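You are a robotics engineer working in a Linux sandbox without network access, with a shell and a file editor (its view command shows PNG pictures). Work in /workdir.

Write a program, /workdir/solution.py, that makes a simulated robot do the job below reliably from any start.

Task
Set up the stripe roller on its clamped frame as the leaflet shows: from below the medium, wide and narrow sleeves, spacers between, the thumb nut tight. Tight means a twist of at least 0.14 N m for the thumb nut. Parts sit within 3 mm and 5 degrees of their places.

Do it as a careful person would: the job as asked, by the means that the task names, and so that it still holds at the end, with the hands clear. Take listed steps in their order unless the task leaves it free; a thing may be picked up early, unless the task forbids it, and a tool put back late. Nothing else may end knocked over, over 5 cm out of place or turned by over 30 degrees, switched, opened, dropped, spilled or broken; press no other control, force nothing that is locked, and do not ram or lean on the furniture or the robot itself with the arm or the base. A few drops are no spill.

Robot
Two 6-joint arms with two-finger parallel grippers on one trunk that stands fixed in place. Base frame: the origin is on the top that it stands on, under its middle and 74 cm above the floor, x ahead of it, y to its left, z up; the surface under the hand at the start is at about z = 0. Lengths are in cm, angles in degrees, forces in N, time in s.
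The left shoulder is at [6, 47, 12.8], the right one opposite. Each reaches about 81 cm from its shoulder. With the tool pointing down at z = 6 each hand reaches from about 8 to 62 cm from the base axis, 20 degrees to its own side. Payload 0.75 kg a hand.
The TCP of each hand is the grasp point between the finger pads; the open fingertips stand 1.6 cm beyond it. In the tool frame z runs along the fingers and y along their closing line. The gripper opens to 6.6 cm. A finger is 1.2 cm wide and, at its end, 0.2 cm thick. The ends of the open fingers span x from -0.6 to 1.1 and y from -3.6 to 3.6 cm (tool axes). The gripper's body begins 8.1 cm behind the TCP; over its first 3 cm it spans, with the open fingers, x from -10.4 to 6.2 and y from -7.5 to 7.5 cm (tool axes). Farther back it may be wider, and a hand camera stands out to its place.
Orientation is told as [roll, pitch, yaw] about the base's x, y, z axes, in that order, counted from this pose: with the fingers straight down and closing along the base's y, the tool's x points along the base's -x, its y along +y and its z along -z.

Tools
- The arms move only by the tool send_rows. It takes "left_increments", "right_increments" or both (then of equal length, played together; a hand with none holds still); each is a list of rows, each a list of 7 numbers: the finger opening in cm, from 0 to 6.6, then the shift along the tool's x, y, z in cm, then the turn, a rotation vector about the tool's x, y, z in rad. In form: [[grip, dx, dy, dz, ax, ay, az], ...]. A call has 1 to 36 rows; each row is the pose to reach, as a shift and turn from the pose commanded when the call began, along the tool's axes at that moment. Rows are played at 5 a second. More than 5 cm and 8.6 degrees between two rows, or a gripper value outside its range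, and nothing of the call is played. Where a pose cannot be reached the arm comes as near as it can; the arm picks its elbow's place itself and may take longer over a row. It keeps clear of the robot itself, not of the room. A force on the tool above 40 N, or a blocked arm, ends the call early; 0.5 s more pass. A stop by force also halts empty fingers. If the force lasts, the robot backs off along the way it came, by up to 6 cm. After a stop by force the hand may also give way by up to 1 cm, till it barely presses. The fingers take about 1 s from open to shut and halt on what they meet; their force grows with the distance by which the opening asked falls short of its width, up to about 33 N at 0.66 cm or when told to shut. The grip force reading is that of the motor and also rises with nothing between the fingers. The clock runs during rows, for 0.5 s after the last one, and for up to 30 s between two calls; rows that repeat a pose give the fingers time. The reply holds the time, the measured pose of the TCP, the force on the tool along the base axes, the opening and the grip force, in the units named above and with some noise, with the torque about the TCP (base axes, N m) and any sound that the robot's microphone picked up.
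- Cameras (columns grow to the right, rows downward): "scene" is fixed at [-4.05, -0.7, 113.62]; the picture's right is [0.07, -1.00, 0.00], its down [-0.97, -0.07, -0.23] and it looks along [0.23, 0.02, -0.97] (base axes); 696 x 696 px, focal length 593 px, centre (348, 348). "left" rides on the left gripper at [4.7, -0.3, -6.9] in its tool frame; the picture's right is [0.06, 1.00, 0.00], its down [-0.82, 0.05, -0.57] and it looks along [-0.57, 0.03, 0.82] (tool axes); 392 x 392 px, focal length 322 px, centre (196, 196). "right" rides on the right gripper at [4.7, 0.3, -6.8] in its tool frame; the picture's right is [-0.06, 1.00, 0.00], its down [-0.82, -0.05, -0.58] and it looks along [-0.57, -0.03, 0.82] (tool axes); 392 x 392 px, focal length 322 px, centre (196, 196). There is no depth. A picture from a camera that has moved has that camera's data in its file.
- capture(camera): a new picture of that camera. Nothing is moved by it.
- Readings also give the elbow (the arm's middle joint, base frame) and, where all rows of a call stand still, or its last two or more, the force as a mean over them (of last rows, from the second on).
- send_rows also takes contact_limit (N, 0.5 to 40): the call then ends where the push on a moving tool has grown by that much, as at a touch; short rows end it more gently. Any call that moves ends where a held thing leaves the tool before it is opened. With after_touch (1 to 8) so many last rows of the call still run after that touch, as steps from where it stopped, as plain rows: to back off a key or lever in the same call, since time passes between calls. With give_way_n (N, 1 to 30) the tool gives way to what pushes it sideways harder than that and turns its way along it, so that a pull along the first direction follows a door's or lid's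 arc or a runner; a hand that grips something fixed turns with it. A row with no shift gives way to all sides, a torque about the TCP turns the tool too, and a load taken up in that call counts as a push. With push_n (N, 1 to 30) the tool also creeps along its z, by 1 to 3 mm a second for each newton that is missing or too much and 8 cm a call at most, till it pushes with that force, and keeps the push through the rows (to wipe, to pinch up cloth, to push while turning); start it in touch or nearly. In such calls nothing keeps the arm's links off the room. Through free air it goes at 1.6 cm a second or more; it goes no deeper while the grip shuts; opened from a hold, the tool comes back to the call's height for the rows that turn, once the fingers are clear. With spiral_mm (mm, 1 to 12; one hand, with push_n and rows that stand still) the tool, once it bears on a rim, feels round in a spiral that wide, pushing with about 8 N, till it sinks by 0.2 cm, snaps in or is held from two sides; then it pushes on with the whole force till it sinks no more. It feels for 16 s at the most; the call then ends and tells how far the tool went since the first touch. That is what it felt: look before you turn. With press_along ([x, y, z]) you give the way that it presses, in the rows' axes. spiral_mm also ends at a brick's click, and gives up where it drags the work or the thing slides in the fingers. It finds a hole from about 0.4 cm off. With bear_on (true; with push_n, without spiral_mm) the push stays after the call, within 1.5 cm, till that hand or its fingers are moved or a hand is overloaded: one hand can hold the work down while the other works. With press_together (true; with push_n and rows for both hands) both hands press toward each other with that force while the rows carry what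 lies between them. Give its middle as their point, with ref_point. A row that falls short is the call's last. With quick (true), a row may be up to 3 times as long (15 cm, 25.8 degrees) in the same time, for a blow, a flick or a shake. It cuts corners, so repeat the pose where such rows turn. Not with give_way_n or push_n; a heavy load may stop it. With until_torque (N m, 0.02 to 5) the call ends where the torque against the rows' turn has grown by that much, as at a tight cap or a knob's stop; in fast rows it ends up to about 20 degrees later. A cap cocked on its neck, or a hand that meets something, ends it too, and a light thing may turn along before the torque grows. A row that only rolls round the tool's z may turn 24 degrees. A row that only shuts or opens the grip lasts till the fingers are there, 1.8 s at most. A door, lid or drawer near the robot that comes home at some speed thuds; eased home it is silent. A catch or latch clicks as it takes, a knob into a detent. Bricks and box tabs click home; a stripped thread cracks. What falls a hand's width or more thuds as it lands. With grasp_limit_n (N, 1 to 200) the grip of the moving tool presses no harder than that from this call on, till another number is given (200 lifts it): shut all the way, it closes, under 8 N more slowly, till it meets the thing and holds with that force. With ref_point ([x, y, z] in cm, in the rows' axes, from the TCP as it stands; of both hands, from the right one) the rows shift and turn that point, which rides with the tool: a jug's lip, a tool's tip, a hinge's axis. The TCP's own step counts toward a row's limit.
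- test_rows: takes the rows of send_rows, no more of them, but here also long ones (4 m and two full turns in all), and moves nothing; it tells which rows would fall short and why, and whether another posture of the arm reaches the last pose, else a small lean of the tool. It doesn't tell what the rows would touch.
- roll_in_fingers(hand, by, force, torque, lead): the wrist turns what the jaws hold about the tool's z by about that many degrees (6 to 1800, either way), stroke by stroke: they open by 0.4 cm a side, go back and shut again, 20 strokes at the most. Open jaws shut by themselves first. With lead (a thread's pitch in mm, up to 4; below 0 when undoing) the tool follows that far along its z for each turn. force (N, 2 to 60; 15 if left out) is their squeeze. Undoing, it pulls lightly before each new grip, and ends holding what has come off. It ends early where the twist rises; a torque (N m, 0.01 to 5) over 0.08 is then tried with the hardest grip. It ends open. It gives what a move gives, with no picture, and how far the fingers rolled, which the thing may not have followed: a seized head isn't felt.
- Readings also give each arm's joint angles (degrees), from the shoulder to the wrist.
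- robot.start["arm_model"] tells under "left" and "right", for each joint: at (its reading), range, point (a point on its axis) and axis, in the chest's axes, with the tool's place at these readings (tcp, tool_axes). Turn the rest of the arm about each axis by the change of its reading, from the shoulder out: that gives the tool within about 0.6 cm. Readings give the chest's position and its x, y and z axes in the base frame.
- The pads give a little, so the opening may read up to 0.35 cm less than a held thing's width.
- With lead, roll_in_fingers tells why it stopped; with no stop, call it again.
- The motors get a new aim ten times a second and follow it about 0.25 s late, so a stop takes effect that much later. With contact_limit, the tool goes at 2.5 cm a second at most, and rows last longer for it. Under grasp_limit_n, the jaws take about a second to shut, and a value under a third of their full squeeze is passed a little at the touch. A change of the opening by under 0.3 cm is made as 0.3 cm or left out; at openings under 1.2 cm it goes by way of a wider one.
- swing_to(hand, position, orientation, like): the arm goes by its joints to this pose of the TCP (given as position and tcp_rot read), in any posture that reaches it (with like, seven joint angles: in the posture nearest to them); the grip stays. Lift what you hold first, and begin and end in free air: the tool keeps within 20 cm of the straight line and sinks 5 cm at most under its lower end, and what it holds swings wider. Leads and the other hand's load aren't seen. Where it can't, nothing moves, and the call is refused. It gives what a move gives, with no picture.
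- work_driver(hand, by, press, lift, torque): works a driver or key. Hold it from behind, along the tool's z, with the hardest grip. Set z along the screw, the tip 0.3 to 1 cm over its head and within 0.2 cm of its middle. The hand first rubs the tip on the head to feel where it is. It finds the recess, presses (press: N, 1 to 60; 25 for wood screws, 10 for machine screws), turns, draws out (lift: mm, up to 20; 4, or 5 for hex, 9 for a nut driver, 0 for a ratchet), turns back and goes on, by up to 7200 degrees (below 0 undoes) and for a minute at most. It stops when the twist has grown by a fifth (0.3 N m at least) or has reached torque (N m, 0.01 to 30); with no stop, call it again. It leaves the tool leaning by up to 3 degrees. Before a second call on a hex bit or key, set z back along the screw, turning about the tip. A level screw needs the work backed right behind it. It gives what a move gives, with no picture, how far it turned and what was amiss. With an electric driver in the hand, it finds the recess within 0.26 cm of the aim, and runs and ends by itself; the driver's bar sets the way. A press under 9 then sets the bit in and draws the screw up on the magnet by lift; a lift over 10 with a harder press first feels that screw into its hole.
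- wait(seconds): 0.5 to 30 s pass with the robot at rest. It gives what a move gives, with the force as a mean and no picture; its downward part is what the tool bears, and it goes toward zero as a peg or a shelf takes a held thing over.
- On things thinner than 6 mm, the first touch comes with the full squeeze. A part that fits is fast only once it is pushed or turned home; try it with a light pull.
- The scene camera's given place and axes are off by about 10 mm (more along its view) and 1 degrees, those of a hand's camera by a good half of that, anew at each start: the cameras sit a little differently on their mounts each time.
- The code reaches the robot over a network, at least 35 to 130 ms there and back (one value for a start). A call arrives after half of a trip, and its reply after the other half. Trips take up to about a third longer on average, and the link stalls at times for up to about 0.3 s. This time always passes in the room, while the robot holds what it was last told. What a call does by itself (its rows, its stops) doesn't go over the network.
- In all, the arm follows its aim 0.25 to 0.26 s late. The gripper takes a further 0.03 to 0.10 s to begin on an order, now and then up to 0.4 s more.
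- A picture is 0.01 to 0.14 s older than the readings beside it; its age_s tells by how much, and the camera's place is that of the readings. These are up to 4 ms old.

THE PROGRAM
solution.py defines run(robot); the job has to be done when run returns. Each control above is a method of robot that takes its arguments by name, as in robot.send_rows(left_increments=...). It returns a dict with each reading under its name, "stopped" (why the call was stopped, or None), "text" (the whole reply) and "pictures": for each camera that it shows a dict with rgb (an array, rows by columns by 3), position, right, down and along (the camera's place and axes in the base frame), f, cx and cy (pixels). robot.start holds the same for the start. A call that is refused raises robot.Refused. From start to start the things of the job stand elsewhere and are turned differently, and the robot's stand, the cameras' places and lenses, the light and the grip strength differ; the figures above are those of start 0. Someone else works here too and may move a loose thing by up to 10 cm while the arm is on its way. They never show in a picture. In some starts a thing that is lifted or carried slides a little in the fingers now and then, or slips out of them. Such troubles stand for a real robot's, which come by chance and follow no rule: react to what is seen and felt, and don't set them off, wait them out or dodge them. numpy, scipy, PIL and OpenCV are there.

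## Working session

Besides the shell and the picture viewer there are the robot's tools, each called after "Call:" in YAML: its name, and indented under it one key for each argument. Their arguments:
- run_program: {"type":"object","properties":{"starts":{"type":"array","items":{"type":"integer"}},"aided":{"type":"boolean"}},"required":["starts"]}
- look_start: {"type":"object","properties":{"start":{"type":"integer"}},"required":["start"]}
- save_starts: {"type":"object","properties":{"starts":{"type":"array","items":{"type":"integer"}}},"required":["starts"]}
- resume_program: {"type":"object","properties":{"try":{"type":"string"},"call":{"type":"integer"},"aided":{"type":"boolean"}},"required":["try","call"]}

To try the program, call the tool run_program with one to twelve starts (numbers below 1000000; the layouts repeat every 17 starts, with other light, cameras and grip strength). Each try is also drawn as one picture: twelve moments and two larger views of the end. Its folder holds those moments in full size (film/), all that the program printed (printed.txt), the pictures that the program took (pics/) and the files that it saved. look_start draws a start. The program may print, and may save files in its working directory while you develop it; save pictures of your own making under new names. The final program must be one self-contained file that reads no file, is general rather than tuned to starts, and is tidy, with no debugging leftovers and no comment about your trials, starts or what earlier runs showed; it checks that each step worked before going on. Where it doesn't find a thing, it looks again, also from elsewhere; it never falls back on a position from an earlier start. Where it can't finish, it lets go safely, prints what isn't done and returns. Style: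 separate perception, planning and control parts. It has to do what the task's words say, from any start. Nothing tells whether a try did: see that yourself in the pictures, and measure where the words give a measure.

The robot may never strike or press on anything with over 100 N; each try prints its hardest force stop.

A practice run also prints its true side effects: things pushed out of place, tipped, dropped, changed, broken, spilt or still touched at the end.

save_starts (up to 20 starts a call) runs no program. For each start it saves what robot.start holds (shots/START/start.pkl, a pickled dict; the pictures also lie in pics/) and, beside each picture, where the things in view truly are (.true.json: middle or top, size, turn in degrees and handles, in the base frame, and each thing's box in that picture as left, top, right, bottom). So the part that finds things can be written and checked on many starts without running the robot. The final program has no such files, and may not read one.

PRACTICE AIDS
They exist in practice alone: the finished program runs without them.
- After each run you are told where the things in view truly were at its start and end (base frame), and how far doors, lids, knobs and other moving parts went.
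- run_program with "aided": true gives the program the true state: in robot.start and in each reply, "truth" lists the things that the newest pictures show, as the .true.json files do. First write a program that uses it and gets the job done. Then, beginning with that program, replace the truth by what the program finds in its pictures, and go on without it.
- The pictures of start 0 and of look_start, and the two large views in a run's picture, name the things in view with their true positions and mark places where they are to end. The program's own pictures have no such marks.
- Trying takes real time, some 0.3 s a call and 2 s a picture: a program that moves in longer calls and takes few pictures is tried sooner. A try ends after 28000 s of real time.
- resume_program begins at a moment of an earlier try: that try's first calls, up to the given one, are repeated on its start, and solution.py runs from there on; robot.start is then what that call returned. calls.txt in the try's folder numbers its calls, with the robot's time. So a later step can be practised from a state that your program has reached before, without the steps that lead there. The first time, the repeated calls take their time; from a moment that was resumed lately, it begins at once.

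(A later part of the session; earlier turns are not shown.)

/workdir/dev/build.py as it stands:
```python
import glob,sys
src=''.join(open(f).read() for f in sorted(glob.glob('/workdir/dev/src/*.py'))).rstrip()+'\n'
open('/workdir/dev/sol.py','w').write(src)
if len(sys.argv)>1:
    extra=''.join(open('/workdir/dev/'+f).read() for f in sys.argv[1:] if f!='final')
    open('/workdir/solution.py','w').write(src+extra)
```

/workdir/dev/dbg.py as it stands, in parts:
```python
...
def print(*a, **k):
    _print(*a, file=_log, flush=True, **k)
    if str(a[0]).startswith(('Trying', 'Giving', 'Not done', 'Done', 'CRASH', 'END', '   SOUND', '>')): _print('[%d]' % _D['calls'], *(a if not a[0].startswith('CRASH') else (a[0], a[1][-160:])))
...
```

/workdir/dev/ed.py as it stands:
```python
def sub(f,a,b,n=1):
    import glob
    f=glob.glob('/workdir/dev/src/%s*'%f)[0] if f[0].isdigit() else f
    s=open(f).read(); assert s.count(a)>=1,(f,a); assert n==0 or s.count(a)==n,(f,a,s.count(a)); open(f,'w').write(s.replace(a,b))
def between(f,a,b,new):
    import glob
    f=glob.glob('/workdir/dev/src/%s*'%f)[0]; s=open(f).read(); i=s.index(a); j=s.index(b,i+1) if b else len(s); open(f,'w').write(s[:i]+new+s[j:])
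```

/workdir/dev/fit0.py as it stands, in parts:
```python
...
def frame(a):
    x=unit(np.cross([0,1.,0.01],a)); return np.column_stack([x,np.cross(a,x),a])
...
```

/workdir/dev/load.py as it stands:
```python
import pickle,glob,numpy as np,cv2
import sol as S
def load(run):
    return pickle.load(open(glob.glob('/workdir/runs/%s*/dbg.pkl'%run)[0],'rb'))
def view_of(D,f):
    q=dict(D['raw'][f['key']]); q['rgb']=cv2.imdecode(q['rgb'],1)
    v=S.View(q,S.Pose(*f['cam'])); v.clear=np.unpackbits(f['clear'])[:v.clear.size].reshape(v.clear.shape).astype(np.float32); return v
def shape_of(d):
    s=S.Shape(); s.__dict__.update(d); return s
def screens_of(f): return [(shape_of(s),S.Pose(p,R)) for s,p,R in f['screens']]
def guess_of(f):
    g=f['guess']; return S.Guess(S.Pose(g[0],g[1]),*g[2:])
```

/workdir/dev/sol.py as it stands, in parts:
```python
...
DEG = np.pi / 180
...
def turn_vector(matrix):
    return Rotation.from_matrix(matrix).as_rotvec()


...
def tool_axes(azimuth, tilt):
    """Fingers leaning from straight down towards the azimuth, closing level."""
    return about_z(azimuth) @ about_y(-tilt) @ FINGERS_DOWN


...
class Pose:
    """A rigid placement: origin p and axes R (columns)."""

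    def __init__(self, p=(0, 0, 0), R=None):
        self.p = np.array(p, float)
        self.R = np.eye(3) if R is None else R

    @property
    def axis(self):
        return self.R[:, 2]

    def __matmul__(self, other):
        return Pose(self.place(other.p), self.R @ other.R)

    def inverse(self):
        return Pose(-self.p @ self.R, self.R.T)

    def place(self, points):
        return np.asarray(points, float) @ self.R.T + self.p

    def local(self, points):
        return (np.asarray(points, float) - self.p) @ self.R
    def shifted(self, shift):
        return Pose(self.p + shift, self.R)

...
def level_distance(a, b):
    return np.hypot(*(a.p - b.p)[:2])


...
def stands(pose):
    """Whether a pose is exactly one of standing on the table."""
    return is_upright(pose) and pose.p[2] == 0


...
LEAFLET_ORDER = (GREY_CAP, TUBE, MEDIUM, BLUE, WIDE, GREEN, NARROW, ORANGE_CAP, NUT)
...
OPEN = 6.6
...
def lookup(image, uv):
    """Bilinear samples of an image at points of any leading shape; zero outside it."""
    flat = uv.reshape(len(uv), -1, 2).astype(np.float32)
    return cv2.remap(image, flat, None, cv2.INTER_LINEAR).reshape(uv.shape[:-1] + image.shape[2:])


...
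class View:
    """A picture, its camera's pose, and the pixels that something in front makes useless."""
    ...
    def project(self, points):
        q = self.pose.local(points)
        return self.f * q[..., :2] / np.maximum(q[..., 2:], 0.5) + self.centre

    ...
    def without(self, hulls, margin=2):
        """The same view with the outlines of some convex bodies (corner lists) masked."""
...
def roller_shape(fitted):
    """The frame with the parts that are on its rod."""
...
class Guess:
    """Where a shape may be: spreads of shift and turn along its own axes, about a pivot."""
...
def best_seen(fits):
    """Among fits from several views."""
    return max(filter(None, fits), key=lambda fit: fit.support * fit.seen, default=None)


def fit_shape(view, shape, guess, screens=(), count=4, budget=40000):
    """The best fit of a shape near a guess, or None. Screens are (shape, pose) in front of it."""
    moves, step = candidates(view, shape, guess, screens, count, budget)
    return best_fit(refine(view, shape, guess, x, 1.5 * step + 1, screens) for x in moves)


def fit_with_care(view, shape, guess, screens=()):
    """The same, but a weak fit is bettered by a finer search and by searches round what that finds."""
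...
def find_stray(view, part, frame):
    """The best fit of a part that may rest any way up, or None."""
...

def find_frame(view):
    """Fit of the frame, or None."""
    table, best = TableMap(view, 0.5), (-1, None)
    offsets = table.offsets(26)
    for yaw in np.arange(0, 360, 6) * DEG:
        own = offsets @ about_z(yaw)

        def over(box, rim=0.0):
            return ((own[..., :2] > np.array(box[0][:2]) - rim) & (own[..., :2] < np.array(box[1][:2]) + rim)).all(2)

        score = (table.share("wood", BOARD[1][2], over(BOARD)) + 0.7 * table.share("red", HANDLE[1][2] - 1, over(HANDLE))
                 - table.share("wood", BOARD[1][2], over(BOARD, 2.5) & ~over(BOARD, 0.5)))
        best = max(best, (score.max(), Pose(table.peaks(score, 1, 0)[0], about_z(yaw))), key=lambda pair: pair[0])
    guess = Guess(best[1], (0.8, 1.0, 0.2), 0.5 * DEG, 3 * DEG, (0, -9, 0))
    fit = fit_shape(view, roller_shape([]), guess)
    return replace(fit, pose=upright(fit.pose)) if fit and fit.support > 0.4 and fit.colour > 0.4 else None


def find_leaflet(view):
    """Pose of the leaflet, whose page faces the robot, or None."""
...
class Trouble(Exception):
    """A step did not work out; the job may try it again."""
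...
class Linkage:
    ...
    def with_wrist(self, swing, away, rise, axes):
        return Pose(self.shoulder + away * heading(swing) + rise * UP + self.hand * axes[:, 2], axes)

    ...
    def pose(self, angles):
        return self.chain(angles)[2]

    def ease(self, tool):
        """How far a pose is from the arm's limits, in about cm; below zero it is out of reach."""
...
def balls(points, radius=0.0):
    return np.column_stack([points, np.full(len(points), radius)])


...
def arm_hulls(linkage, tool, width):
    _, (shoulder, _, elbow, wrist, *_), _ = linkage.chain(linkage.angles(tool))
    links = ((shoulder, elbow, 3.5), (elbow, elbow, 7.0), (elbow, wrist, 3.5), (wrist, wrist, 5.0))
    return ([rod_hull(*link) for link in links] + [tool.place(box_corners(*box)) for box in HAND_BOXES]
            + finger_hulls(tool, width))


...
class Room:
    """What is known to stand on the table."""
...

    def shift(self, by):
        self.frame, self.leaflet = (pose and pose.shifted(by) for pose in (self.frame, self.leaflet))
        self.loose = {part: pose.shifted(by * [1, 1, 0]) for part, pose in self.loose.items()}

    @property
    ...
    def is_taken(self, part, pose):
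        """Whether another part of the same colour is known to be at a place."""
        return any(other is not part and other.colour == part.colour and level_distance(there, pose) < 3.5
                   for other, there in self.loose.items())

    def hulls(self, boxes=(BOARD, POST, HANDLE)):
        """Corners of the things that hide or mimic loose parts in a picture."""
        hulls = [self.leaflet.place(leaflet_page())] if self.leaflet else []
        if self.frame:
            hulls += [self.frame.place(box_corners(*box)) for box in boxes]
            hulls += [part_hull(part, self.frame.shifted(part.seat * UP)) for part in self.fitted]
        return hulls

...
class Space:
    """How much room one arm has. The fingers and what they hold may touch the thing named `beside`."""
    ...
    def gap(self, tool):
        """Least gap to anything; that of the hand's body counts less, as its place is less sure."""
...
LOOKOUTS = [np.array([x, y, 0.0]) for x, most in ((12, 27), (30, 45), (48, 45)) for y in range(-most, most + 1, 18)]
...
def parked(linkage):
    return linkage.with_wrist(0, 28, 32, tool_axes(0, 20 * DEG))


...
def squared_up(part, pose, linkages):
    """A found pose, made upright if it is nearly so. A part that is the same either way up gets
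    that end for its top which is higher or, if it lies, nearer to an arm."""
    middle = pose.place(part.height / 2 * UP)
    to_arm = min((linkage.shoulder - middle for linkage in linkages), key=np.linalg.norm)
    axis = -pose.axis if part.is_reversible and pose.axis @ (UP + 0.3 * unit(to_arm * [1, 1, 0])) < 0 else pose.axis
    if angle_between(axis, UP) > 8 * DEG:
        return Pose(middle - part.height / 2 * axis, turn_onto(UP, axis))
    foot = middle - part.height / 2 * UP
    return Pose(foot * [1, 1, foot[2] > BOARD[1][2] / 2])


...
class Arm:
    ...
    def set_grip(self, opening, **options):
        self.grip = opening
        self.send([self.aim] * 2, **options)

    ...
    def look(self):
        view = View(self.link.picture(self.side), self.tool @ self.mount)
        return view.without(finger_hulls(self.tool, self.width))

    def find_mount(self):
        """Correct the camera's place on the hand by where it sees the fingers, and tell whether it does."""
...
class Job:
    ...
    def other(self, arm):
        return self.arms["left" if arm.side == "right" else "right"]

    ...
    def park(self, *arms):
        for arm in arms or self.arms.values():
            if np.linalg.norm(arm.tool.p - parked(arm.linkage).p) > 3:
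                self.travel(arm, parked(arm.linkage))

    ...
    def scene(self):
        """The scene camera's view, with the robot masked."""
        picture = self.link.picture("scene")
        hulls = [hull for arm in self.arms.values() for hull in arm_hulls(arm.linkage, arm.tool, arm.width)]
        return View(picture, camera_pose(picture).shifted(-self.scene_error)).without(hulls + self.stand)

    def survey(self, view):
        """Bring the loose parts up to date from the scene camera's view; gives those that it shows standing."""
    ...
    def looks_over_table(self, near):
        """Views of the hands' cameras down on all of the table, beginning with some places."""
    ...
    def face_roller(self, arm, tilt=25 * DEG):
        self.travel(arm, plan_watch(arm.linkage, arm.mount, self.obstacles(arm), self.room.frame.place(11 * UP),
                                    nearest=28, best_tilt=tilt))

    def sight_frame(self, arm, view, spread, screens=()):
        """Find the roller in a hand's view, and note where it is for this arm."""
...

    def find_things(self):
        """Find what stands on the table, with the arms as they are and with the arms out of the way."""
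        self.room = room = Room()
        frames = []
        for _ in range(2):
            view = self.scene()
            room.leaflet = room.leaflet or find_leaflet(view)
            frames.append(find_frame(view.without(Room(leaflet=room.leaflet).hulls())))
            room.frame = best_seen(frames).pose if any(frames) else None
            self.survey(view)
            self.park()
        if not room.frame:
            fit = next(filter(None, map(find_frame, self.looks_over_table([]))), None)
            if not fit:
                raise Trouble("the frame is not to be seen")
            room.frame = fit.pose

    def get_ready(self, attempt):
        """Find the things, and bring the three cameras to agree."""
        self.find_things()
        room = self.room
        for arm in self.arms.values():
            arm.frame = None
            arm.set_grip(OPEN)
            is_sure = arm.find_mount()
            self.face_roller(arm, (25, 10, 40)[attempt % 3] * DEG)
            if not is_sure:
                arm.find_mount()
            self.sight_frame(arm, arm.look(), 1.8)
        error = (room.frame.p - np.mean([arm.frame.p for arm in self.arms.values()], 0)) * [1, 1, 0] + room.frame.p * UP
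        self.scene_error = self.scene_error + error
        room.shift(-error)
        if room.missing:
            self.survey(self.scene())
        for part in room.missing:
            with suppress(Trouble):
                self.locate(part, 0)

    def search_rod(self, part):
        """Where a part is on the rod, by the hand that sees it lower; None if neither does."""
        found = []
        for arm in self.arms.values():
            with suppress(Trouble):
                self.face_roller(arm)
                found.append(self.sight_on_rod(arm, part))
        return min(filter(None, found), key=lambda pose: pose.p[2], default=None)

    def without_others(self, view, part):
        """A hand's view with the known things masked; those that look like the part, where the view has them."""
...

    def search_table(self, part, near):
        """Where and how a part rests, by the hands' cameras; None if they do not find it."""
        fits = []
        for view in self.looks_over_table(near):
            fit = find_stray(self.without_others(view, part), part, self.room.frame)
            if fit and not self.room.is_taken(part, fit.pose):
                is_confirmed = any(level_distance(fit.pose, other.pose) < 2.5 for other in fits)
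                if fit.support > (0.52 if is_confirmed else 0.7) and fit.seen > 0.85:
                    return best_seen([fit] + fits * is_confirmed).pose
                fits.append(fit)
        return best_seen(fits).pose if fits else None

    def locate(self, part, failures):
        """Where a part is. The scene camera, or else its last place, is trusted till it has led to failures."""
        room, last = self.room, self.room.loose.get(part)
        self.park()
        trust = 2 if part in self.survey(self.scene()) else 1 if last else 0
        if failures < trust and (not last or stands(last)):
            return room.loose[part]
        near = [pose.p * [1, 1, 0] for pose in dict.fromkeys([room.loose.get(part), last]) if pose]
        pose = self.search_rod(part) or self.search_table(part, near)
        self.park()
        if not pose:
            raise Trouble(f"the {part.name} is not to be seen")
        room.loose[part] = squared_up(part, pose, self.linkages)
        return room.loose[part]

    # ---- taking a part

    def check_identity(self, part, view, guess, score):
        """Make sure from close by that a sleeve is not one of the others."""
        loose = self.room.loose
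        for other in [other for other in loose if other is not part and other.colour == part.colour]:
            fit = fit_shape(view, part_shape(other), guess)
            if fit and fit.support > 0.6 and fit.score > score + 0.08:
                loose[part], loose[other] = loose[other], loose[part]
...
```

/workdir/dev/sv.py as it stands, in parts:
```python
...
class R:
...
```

```bash
cd /workdir/dev; grep -E "find_stray|room|PLAN" ../runs/034_start37/log.txt | cut -c1-260 | head -50; cat fm.py; python3 fm.py 034.37:52,446,465,474
```

```text
   room None {'medium': [15.4, 10.8], 'wide': [35.6, 21.2], 'orange': [13.2, 2.6], 'blue': [23.5, -8.9], 'green': [31.7, -30.1], 'core': [16.3, -15.6]}
   room None {'medium': [15.4, 10.8], 'wide': [35.6, 21.3], 'orange': [13.3, 2.6], 'blue': [23.6, -9.0], 'green': [31.7, -30.2], 'core': [16.3, -15.6]}
   room [31.1  -1.79  0.  ] {'medium': [19.2, 10.3], 'wide': [39.4, 20.7], 'orange': [16.9, 2.2], 'blue': [27.3, -9.6], 'green': [35.4, -30.8], 'core': [20.0, -16.1]}
   room [31.1  -1.79  0.  ] {'medium': [19.2, 10.3], 'wide': [39.3, 20.8], 'orange': [16.9, 2.2], 'blue': [27.3, -9.6], 'green': [35.4, -30.8], 'core': [20.0, -16.0]}
     fit 027_right find_stray s0.58 c0.97 v1.00 (array([9.26, 8.22, 2.23]), array([-0.  , -0.16, -0.99])) 0.9s [([27.5, 7.0, 1.1], 0)]
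     fit 029_right find_stray s0.70 c0.97 v1.00 (array([27.17,  7.17,  0.01]), array([ 0., -0.,  1.])) 1.0s [([27.5, 7.0, 1.1], 0)]
   room [31.1  -1.79  0.  ] {'medium': [19.2, 10.3], 'wide': [39.3, 20.8], 'orange': [16.9, 2.2], 'blue': [27.3, -9.6], 'green': [35.4, -30.8], 'core': [20.0, -16.0], 'grey': [27.2, 7.2]}
     fit 038_right find_stray s0.40 c0.55 v0.66 (array([15.88, 23.46,  0.92]), array([0.1 , 0.34, 0.93])) 0.8s [([17.5, 23.3, 0.7], 0)]
     fit 040_right find_stray s0.65 c0.91 v0.68 (array([15.25, 11.79,  0.1 ]), array([ 0.  , -0.04,  1.  ])) 0.9s [([17.5, 23.3, 0.7], 0)]
     fit 043_left find_stray s0.85 c0.97 v1.00 (array([18.54, 23.83,  0.15]), array([-0.06, -0.01,  1.  ])) 1.0s [([17.5, 23.3, 0.7], 0)]
   room [31.1  -1.79  0.  ] {'medium': [19.2, 10.3], 'wide': [39.3, 20.8], 'orange': [16.9, 2.2], 'blue': [27.3, -9.6], 'green': [35.4, -30.8], 'core': [20.0, -16.0], 'grey': [27.2, 7.2], 'narrow': [18.5, 23.8]}
     fit 052_right find_stray s0.73 c0.92 v1.00 (array([ 8.68, 10.41,  1.4 ]), array([ 0.04, -0.06, -1.  ])) 1.1s []
   room [31.1  -1.79  0.  ] {'medium': [19.2, 10.3], 'wide': [39.3, 20.8], 'orange': [16.9, 2.2], 'blue': [27.3, -9.6], 'green': [35.4, -30.8], 'core': [20.0, -16.0], 'grey': [27.2, 7.2], 'narrow': [20.1, 23.7], 'thumb': [8.7, 10.4]}
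PLAN grey end cap Plan(side='left', tilt=0.6108652381980153, pick_azimuth=np.float64(-0.5586414623101584), put_azimuth=np.float64(-1.4366558332470836), place=None)
   room [31.1  -1.79  0.  ] {'medium': [19.2, 10.3], 'wide': [39.3, 20.8], 'orange': [16.9, 2.2], 'blue': [27.3, -9.6], 'green': [35.4, -30.8], 'core': [20.0, -16.0], 'narrow': [21.3, 23.4], 'thumb': [8.7, 10.4]}
PLAN core tube Plan(side='left', tilt=0.6108652381980153, pick_azimuth=np.float64(-1.352139361916639), put_azimuth=np.float64(-1.0916695182351217), place=None)
   room [31.1  -1.79  0.  ] {'medium': [19.2, 10.3], 'wide': [39.3, 20.8], 'orange': [16.9, 2.2], 'blue': [27.3, -9.6], 'green': [35.4, -30.8], 'narrow': [21.3, 23.3], 'thumb': [8.7, 10.4]}
PLAN medium sleeve Plan(side='right', tilt=0.4886921905584123, pick_azimuth=np.float64(1.3451776663209203), put_azimuth=np.float64(1.0648431210399005), place=None)
   room [31.1  -1.79  0.  ] {'wide': [39.3, 20.8], 'orange': [16.9, 2.2], 'blue': [27.3, -9.6], 'green': [35.4, -30.8], 'narrow': [21.3, 23.3], 'thumb': [8.7, 10.4]}
PLAN blue spacer None
   room [31.1  -1.79  0.  ] {'wide': [39.3, 20.8], 'orange': [16.9, 2.2], 'blue': [27.3, -9.6], 'green': [35.4, -30.8], 'narrow': [21.3, 23.3], 'thumb': [8.7, 10.4]}
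     fit 217_right find_stray s0.92 c0.84 v1.00 (array([24.23, -9.96,  0.03]), array([-0.01,  0.  ,  1.  ])) 1.1s [([23.4, -9.6, 1.2], 0)]
PLAN blue spacer Plan(side='right', tilt=0.4886921905584123, pick_azimuth=np.float64(0.06659667365000943), put_azimuth=np.float64(1.0562876530610605), place=None)
   room [31.1  -1.79  0.  ] {'wide': [39.3, 20.8], 'orange': [16.9, 2.2], 'green': [35.4, -30.8], 'narrow': [21.3, 23.3], 'thumb': [8.7, 10.4]}
PLAN wide sleeve Plan(side='left', tilt=0.4886921905584123, pick_azimuth=np.float64(-1.190062668615675), put_azimuth=np.float64(-1.0944179306491377), place=None)
   room [31.1  -1.79  0.  ] {'orange': [16.9, 2.2], 'green': [35.4, -30.8], 'narrow': [21.3, 23.3], 'thumb': [8.7, 10.4]}
PLAN green spacer Plan(side='right', tilt=0.4886921905584123, pick_azimuth=np.float64(1.027365125949963), put_azimuth=np.float64(1.066267180987458), place=None)
   room [31.1  -1.79  0.  ] {'orange': [16.9, 2.2], 'green': [32.0, -31.6], 'narrow': [21.3, 23.3], 'thumb': [8.7, 10.4]}
     fit 313_right find_stray s0.94 c0.98 v1.00 (array([ 38.25, -33.81,   0.05]), array([-0.02,  0.01,  1.  ])) 1.0s [([37.6, -33.3, 0.7], 0)]
PLAN green spacer Plan(side='right', tilt=0.3490658503988659, pick_azimuth=np.float64(0.039591614232496186), put_azimuth=np.float64(1.0592006201639486), place=None)
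   room [31.1  -1.79  0.  ] {'orange': [16.9, 2.2], 'narrow': [21.3, 23.3], 'thumb': [8.7, 10.4]}
PLAN narrow sleeve Plan(side='left', tilt=0.4886921905584123, pick_azimuth=np.float64(-1.5201125549608119), put_azimuth=np.float64(-1.095718572297463), place=None)
   room [31.1  -1.79  0.  ] {'orange': [16.9, 2.2], 'thumb': [8.7, 10.4]}
PLAN orange end cap Plan(side='right', tilt=0.4886921905584123, pick_azimuth=np.float64(1.5268138768005974), put_azimuth=np.float64(1.0615174673253471), place=None)
   room [31.1  -1.79  0.  ] {'thumb': [8.7, 10.4]}
     fit 446_left find_stray s0.71 c1.00 v1.00 (array([6.35, 0.72, 1.38]), array([ 1.  ,  0.01, -0.05])) 1.2s [([28.1, 13.9, 0.8], 0)]
PLAN thumb nut None
PLAN thumb nut Plan(side='left', tilt=0.8377580409572782, pick_azimuth=np.float64(-0.34158375784087736), put_azimuth=np.float64(-1.9499535240185515), place=array([14., -8.,  0.]))
   room [31.1  -1.79  0.  ] {'thumb': [6.3, 0.7]}
     fit 460_left find_stray s0.61 c0.96 v1.00 (array([ 7.61, -0.23,  1.36]), array([-1.  , -0.05, -0.  ])) 1.5s [([28.1, 13.9, 0.8], 0)]
     fit 462_left find_stray s0.56 c1.00 v0.80 (array([ -6.93, -21.98,   1.32]), array([ 0.85, -0.46,  0.26])) 1.4s [([28.1, 13.9, 0.8], 0)]
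     fit 465_right find_stray s0.94 c0.97 v1.00 (array([28.34, 14.17,  1.31]), array([-0.  , -0.01, -1.  ])) 1.4s [([28.1, 13.9, 0.8], 0)]
PLAN thumb nut None
   room [31.1  -1.79  0.  ] {'thumb': [28.3, 14.2]}
     fit 474_left find_stray s0.92 c0.99 v1.00 (array([29.41, 14.07,  0.06]), array([-0.03,  0.03,  1.  ])) 1.3s [([28.1, 13.9, 0.8], 0)]
PLAN thumb nut None
PLAN thumb nut Plan(side='right', tilt=0.6108652381980153, pick_azimuth=np.float64(0.6814809254438897), put_azimuth=np.float64(1.9388002744161659), place=array([14.,  4.,  0.]))
   room [31.1  -1.79  0.  ] {'thumb': [14.0, 4.0]}
PLAN thumb nut Plan(side='right', tilt=0.017453292519943295, pick_azimuth=np.float64(1.415201498817867), put_azimuth=np.float64(1.0649250935039503), place=None)
import sys,glob,cv2,numpy as np,os
ims=[]
for a in sys.argv[1:]:
    r,ns=a.split(':'); have={int(os.path.basename(f).split('_')[0]):f for f in glob.glob('/workdir/runs/%s_start%s/fit/*.jpg'%tuple(r.split('.')))}
    for n in ns.split(','): ims.append(cv2.imread(have[min(have,key=lambda h:abs(h-int(n)))]))
cols=min(4,len(ims))
while len(ims)%cols: ims.append(ims[0]*0)
cv2.imwrite('/workdir/dev/s.png',np.vstack([np.hstack(ims[i:i+cols]) for i in range(0,len(ims),cols)]))
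```

View /workdir/dev/s.png

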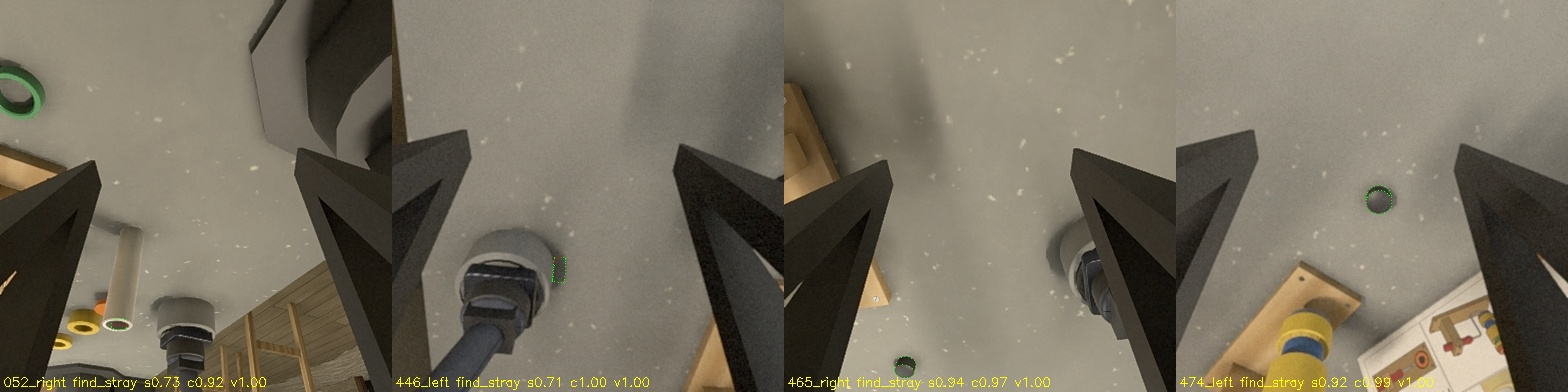

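```bash
cd /workdir/dev; cat > t13.py <<'EOF'
from sv import *
pts=np.array([[x,y,1.0] for x in range(6,46,2) for y in range(-40,43,2) if np.hypot(x-6,abs(y)-47)>14])
views=[]
for k in range(97):
    st=pickle.load(open('/workdir/shots/%d/start.pkl'%k,'rb')); views.append(View(st['pictures']['scene']))
job=Job(R(st)); L=job.arms['left'].linkage; Rr=job.arms['right'].linkage
def hid(L,tool): return np.array([lookup(v.without(arm_hulls(L,tool,OPEN),8).clear,v.project(pts))[:,].ravel()<0.5 for v in views])&~base
base=np.array([lookup(v.clear,v.project(pts)).ravel()<.5 for v in views])
A=hid(L,parked(L)); print('left parked',np.percentile(A.mean(1),[50,80,90,97,100]).round(2)*100,'right',np.percentile(hid(Rr,parked(Rr)).mean(1),[50,80,90,97,100]).round(2)*100)
for sw,aw,ri,ti in product((0,20,40),(14,20,28),(22,32),(20,)):
    t=L.with_wrist(sw*DEG,aw,ri,tool_axes(sw*DEG,ti*DEG)); B=hid(L,t); sp=Space(L,{'t':balls(np.zeros((1,3)))})
    print(sw,aw,ri,'ease %.1f gap %.1f'%(L.ease(t),sp.gap(t)),t.p,np.percentile(B.mean(1),[50,80,90,97,100]).round(2)*100,'both',np.percentile((A&B).mean(1),[80,90,97,100]).round(2)*100)
EOF
python3 t13.py
```

```text
left parked [ 0.  0.  2. 19. 32.] right [0. 0. 0. 0. 1.]
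0 14 22 ease 2.0 gap 3.8 [26.8 47.  16. ] [ 0.  0.  2. 12. 32.] both [ 0.  1. 11. 14.]
0 14 32 ease 2.0 gap 12.8 [26.8 47.  26. ] [ 0.  0.  1. 17. 30.] both [ 0.  1. 13. 19.]
0 20 22 ease 5.7 gap 9.0 [32.8 47.  16. ] [ 0.  0.  2. 15. 38.] both [ 0.  1. 13. 20.]
0 20 32 ease 5.3 gap 20.5 [32.8 47.  26. ] [ 0.  0.  1. 16. 33.] both [ 0.  1. 14. 22.]
0 28 22 ease 8.8 gap 15.8 [40.8 47.  16. ] [ 0.  0.  2. 17. 34.] both [ 0.  1. 17. 30.]
0 28 32 ease 9.1 gap 15.8 [40.8 47.  26. ] [ 0.  0.  2. 19. 32.] both [ 0.  2. 19. 32.]
20 14 22 ease 2.0 gap 3.8 [25.6 54.1 16. ] [ 0.  0.  0. 12. 38.] both [ 0.  0.  8. 13.]
20 14 32 ease 2.0 gap 12.8 [25.6 54.1 26. ] [ 0.  0.  1. 16. 36.] both [ 0.  0. 11. 18.]
20 20 22 ease 5.7 gap 9.0 [31.2 56.2 16. ] [ 0.  0.  1. 16. 46.] both [ 0.  1. 10. 21.]
20 20 32 ease 5.3 gap 11.9 [31.2 56.2 26. ] [ 0.  0.  2. 18. 40.] both [ 0.  1. 12. 23.]
20 28 22 ease 7.5 gap 9.2 [38.7 58.9 16. ] [ 0.  0.  2. 14. 36.] both [ 0.  1. 14. 30.]
20 28 32 ease 7.5 gap 9.2 [38.7 58.9 26. ] [ 0.  0.  2. 15. 35.] both [ 0.  1. 14. 31.]
40 14 22 ease 2.0 gap 3.8 [22.  60.4 16. ] [ 0.  0.  1. 15. 45.] both [ 0.  0.  7. 15.]
40 14 32 ease 2.0 gap 8.7 [22.  60.4 26. ] [ 0.  0.  2. 20. 47.] both [ 0.  1. 11. 21.]
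40 20 22 ease 2.5 gap 4.9 [26.6 64.3 16. ] [ 0.  0.  3. 18. 52.] both [ 0.  1. 10. 22.]
40 20 32 ease 2.5 gap 4.9 [26.6 64.3 26. ] [ 0.  0.  3. 21. 49.] both [ 0.  1. 12. 25.]
40 28 22 ease 2.5 gap -0.3 [32.7 69.4 16. ] [ 0.  0.  2. 14. 41.] both [ 0.  2. 13. 30.]
40 28 32 ease 2.5 gap -0.3 [32.7 69.4 26. ] [ 0.  0.  2. 15. 38.] both [ 0.  1. 14. 31.]
```

```bash
cd /workdir/dev; sed -i 's/product((0,20,40),(14,20,28),(22,32),(20,))/product((-40,-60,-80,-100),(16,28,40),(32,),(20,))/' t13.py; python3 t13.py
```

```text
left parked [ 0.  0.  2. 19. 32.] right [0. 0. 0. 0. 1.]
-40 16 32 ease 3.4 gap 30.5 [23.5 32.3 26. ] [ 6.  9. 11. 19. 30.] both [ 0.  1.  9. 23.]
-40 28 32 ease 9.1 gap 24.0 [32.7 24.6 26. ] [ 6.  8. 11. 19. 32.] both [ 0.  1. 12. 29.]
-40 40 32 ease 9.2 gap 14.8 [41.9 16.9 26. ] [ 2.  6. 11. 19. 24.] both [ 0.  2. 10. 19.]
-60 16 32 ease 3.4 gap 30.5 [17.4 27.2 26. ] [11. 15. 19. 27. 39.] both [ 0.  1.  8. 24.]
-60 28 32 ease 9.1 gap 30.5 [23.4 16.9 26. ] [19. 22. 23. 29. 39.] both [ 0.  1. 11. 27.]
-60 40 32 ease 9.2 gap 27.3 [29.4  6.5 26. ] [19. 22. 24. 32. 38.] both [ 0.  2.  8. 22.]
-80 16 32 ease 3.4 gap 30.5 [10.  24.5 26. ] [11. 16. 23. 32. 55.] both [ 0.  1.  8. 22.]
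-80 28 32 ease 9.1 gap 30.5 [12.  12.7 26. ] [22. 26. 33. 43. 60.] both [ 0.  1. 12. 27.]
-80 40 32 ease 9.2 gap 30.5 [14.1  0.9 26. ] [30. 35. 39. 52. 54.] both [ 0.  1.  7. 23.]
-100 16 32 ease 3.4 gap 24.7 [ 2.  24.5 26. ] [ 5. 10. 17. 38. 65.] both [ 0.  1.  8. 18.]
-100 28 32 ease 9.1 gap 22.6 [-0.  12.7 26. ] [11. 15. 25. 52. 64.] both [ 0.  1. 12. 27.]
-100 40 32 ease 9.2 gap 20.6 [-2.1  0.9 26. ] [14. 22. 27. 52. 58.] both [ 0.  1.  5. 20.]
```

```bash
cd /workdir/dev; cat > e.py <<'EOF'
from ed import *
between('70','    def find_things','    def search_rod','''    def find_things(self):
        """Find what the scene camera shows, with the arms as they are and with the arms out of the way."""
        self.room = room = Room()
        frames = []
        for _ in range(2):
            view = self.scene()
            room.leaflet = room.leaflet or find_leaflet(view)
            frames.append(find_frame(view.without(Room(leaflet=room.leaflet).hulls())))
            room.frame = best_seen(frames).pose if any(frames) else None
            self.survey(view)
            self.park()

    def search_frame(self):
        fits = [None]
        for view in self.looks_over_table([np.mean(LOOKOUTS, 0)]):
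            fits.append(find_frame(view))
            if fits[-1] and fits[-1].support * fits[-1].seen > 0.55:
                break
        if not any(fits):
            raise Trouble("the frame is not to be seen")
        return best_seen(fits).pose

    def get_ready(self, attempt):
        """Find the things, and bring the three cameras to agree."""
        self.find_things()
        room, by_scene = self.room, self.room.frame
        room.frame = by_scene or self.search_frame()
        for arm in self.arms.values():
            arm.frame = None
            arm.set_grip(OPEN)
            is_sure = arm.find_mount()
            self.face_roller(arm, (25, 10, 40)[attempt % 3] * DEG)
            if not is_sure:
                arm.find_mount()
            self.sight_frame(arm, arm.look(), 1.8)
        room.frame = Pose(np.mean([arm.frame.p for arm in self.arms.values()], 0) * [1, 1, 0], room.frame.R)
        if by_scene:
            self.scene_error = self.scene_error + by_scene.p - room.frame.p
            room.shift(room.frame.p - by_scene.p)
        if room.missing:
            self.survey(self.scene())
        for part in room.missing:
            with suppress(Trouble):
                room.loose[part] = self.search_table(part, [])
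        self.park()

''')
sub('70','''        self.park()

    def search_rod''','''
    def search_rod''')
sub('50','''    def shift(self, by):
        self.frame, self.leaflet = (pose and pose.shifted(by) for pose in (self.frame, self.leaflet))
''','''    def shift(self, by):
        """Move what only the scene camera has shown."""
        self.leaflet = self.leaflet and self.leaflet.shifted(by)
''')
between('70','    def search_table','    # ---- taking a part','''    def search_table(self, part, near):
        """Where and how a part rests, by the hands' cameras. A faint sighting needs a second one."""
        fits, enough = [], {"grey": 0.65, "black": 0.82}.get(part.colour, 0.72)
        for view in self.looks_over_table(near):
            fit = find_stray(self.without_others(view, part), part, self.room.frame)
            if fit and not self.room.is_taken(part, fit.pose):
                same = [other for other in fits if level_distance(fit.pose, other.pose) < 2.5]
                if fit.support > enough - 0.08 * bool(same) and fit.seen > 0.85:
                    return squared_up(part, best_seen([fit] + same).pose, self.linkages)
                fits.append(fit)
        if not fits:
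            raise Trouble(f"the {part.name} is not to be seen")
        return squared_up(part, best_seen(fits).pose, self.linkages)

    def locate(self, part, failures):
        """Where a part is. The scene camera, or else its last place, is trusted till it has led to failures."""
        room, last = self.room, self.room.loose.get(part)
        self.park()
        trust = 2 if part in self.survey(self.scene()) else 1 if last else 0
        if failures >= trust or last and not stands(last):
            near = [pose.p * [1, 1, 0] for pose in dict.fromkeys([room.loose.get(part), last]) if pose]
            room.loose[part] = self.search_rod(part) or self.search_table(part, near)
            self.park()
        return room.loose[part]

''')
sub('70','''        return min(filter(None, found), key=lambda pose: pose.p[2], default=None)
''','''        pose = min(filter(None, found), key=lambda pose: pose.p[2], default=None)
        return pose and squared_up(part, pose, self.linkages)
''')
sub('20','''    @property
    def is_reversible(self):
        """Whether it is the same either way up."""
        return self.section[:, 0].min() > 1

''','''    @property
    def is_reversible(self):
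        """Whether it looks the same either way up."""
        low, high = (self.section[self.section[:, 1] == level, 0].max() for level in (0, self.height))
        return abs(low - high) < 0.1

''')
sub('50','A part that is the same either way up gets','A part that looks the same either way up gets')
EOF
python3 e.py; python3 build.py dbg.py; python3 lint.py; python3 -c "
from sol import *
print([(p.name,p.is_reversible) for p in LEAFLET_ORDER])"; sed -n '/def get_ready/,/def without_others/p' src/70*; python3 - <<'EOF'
import pickle,glob
from sv import *
for k in (3,7,8,9,10,14,15,16,19,20,21,22):
    st=pickle.load(open('/workdir/shots/%d/start.pkl'%k,'rb')); job=Job(R(st)); v=job.scene(); f=find_frame(v); print(k, f and (round(f.support,2),round(f.seen,2)),end=' ')
EOF
grep -n "find_frame" ../runs/034_start37/log.txt
```

```text
unused top []
unused methods []
unknown attrs {'__dict__'}
long [857, 1365, 1597, 1750, 1764] lines 2255
[('grey end cap', np.False_), ('core tube', np.True_), ('medium sleeve', np.True_), ('blue spacer', np.True_), ('wide sleeve', np.True_), ('green spacer', np.True_), ('narrow sleeve', np.True_), ('orange end cap', np.False_), ('thumb nut', np.True_)]
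    def get_ready(self, attempt):
        """Find the things, and bring the three cameras to agree."""
        self.find_things()
        room, by_scene = self.room, self.room.frame
        room.frame = by_scene or self.search_frame()
        for arm in self.arms.values():
            arm.frame = None
            arm.set_grip(OPEN)
            is_sure = arm.find_mount()
            self.face_roller(arm, (25, 10, 40)[attempt % 3] * DEG)
            if not is_sure:
                arm.find_mount()
            self.sight_frame(arm, arm.look(), 1.8)
        room.frame = Pose(np.mean([arm.frame.p for arm in self.arms.values()], 0) * [1, 1, 0], room.frame.R)
        if by_scene:
            self.scene_error = self.scene_error + by_scene.p - room.frame.p
            room.shift(room.frame.p - by_scene.p)
        if room.missing:
            self.survey(self.scene())
        for part in room.missing:
            with suppress(Trouble):
                room.loose[part] = self.search_table(part, [])

    def search_rod(self, part):
        """Where a part is on the rod, by the hand that sees it lower; None if neither does."""
        found = []
        for arm in self.arms.values():
            with suppress(Trouble):
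                self.face_roller(arm)
                found.append(self.sight_on_rod(arm, part))
        pose = min(filter(None, found), key=lambda pose: pose.p[2], default=None)
        return pose and squared_up(part, pose, self.linkages)

    def without_others(self, view, part):
3 (0.91, np.float64(1.0)) 7 (0.81, np.float64(1.0)) 8 (0.82, np.float64(1.0)) 9 (0.91, np.float64(1.0)) 10 (0.89, np.float64(1.0)) 14 (0.89, np.float64(1.0)) 15 (0.91, np.float64(1.0)) 16 (0.72, np.float64(1.0)) 19 (0.84, np.float64(1.0)) 20 (0.76, np.float64(1.0)) 21 (0.8, np.float64(1.0)) 22 (0.83, np.float64(1.0)) 9:     fit 006_right find_frame s0.31 c0.24 v0.27 d [0.26 0.09 0.  ] tilt [-0.09 -0.  ] 0.1s
11:     fit 008_right find_frame s0.42 c0.80 v0.48 d [0.45 0.74 0.17] tilt [-0.03  0.05] 0.1s
```

```bash
cd /workdir/dev; cat > e.py <<'EOF'
from ed import *
sub('40','''def find_frame(view):
    """Fit of the frame, or None."""''','''def find_frame(view, tilt=0.5 * DEG):
    """Fit of the frame in a view whose upright may be off by some tilt, or None."""''')
sub('40','''    guess = Guess(best[1], (0.8, 1.0, 0.2), 0.5 * DEG, 3 * DEG, (0, -9, 0))
    fit = fit_shape(view, roller_shape([]), guess)
''','''    guess = Guess(best[1], (0.8, 1.0, 23 * tilt), tilt, 3 * DEG, (0, -9, 0))
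    fit = fit_with_care(view, roller_shape([]), guess)
''')
sub('70','fits.append(find_frame(view))','fits.append(find_frame(view, 2 * DEG))')
EOF
python3 e.py; python3 build.py dbg.py; cat > t14.py <<'EOF'
from load import *
from sol import *
import time
D=load('034_start37')
for f in D['fits']:
    if f['who']=='find_frame':
        t=time.time(); r=find_frame(view_of(D,f),2*DEG); print(f['key'],r and (r.pose.p,turn_vector(r.pose.R)/DEG,r.support,r.seen),time.time()-t)
for f in D['strays']:
    if f['who']=='find_stray':
        t=time.time(); v=view_of(D,f); v=View(dict(rgb=v.rgb,f=v.f,cx=196,cy=196),v.pose); r=find_frame(v,2*DEG); print(f['key'],r and (r.pose.p.round(1),(turn_vector(r.pose.R)/DEG).round(),round(r.support,2),round(r.seen,2)),round(time.time()-t,1))
EOF
python3 t14.py
```

```text
006_right None 1.1475000381469727
008_right (array([28.33762334, -1.43699655, -1.92998   ]), array([ 5.18556425e-16, -7.14733399e-18, -8.14505800e-01]), 0.49899409823894875, np.float64(0.46950444726810675)) 1.6965339183807373
027_right None 2.5
029_right None 2.0
038_right None 2.8
040_right None 1.6
043_left (array([ 32. , -18. ,  -0.5]), array([  -0.,    0., -176.]), 0.68, np.float64(0.34)) 1.9
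052_right None 2.5
217_right (array([31.3, -2.3, -0.2]), array([ 0., -0., -0.]), 0.57, np.float64(0.93)) 1.7
313_right (array([43.5, -7.1, -2. ]), array([  0.,  -0., -37.]), 0.43, np.float64(0.78)) 2.2
446_left None 1.5
460_left None 1.7
462_left (array([30.7,  2.4,  0.7]), array([-0., -0.,  2.]), 0.41, np.float64(0.6)) 1.7
465_right None 1.6
474_left (array([31.9, -1.8, -0.2]), array([-0., -0.,  0.]), 0.55, np.float64(0.65)) 1.2
```

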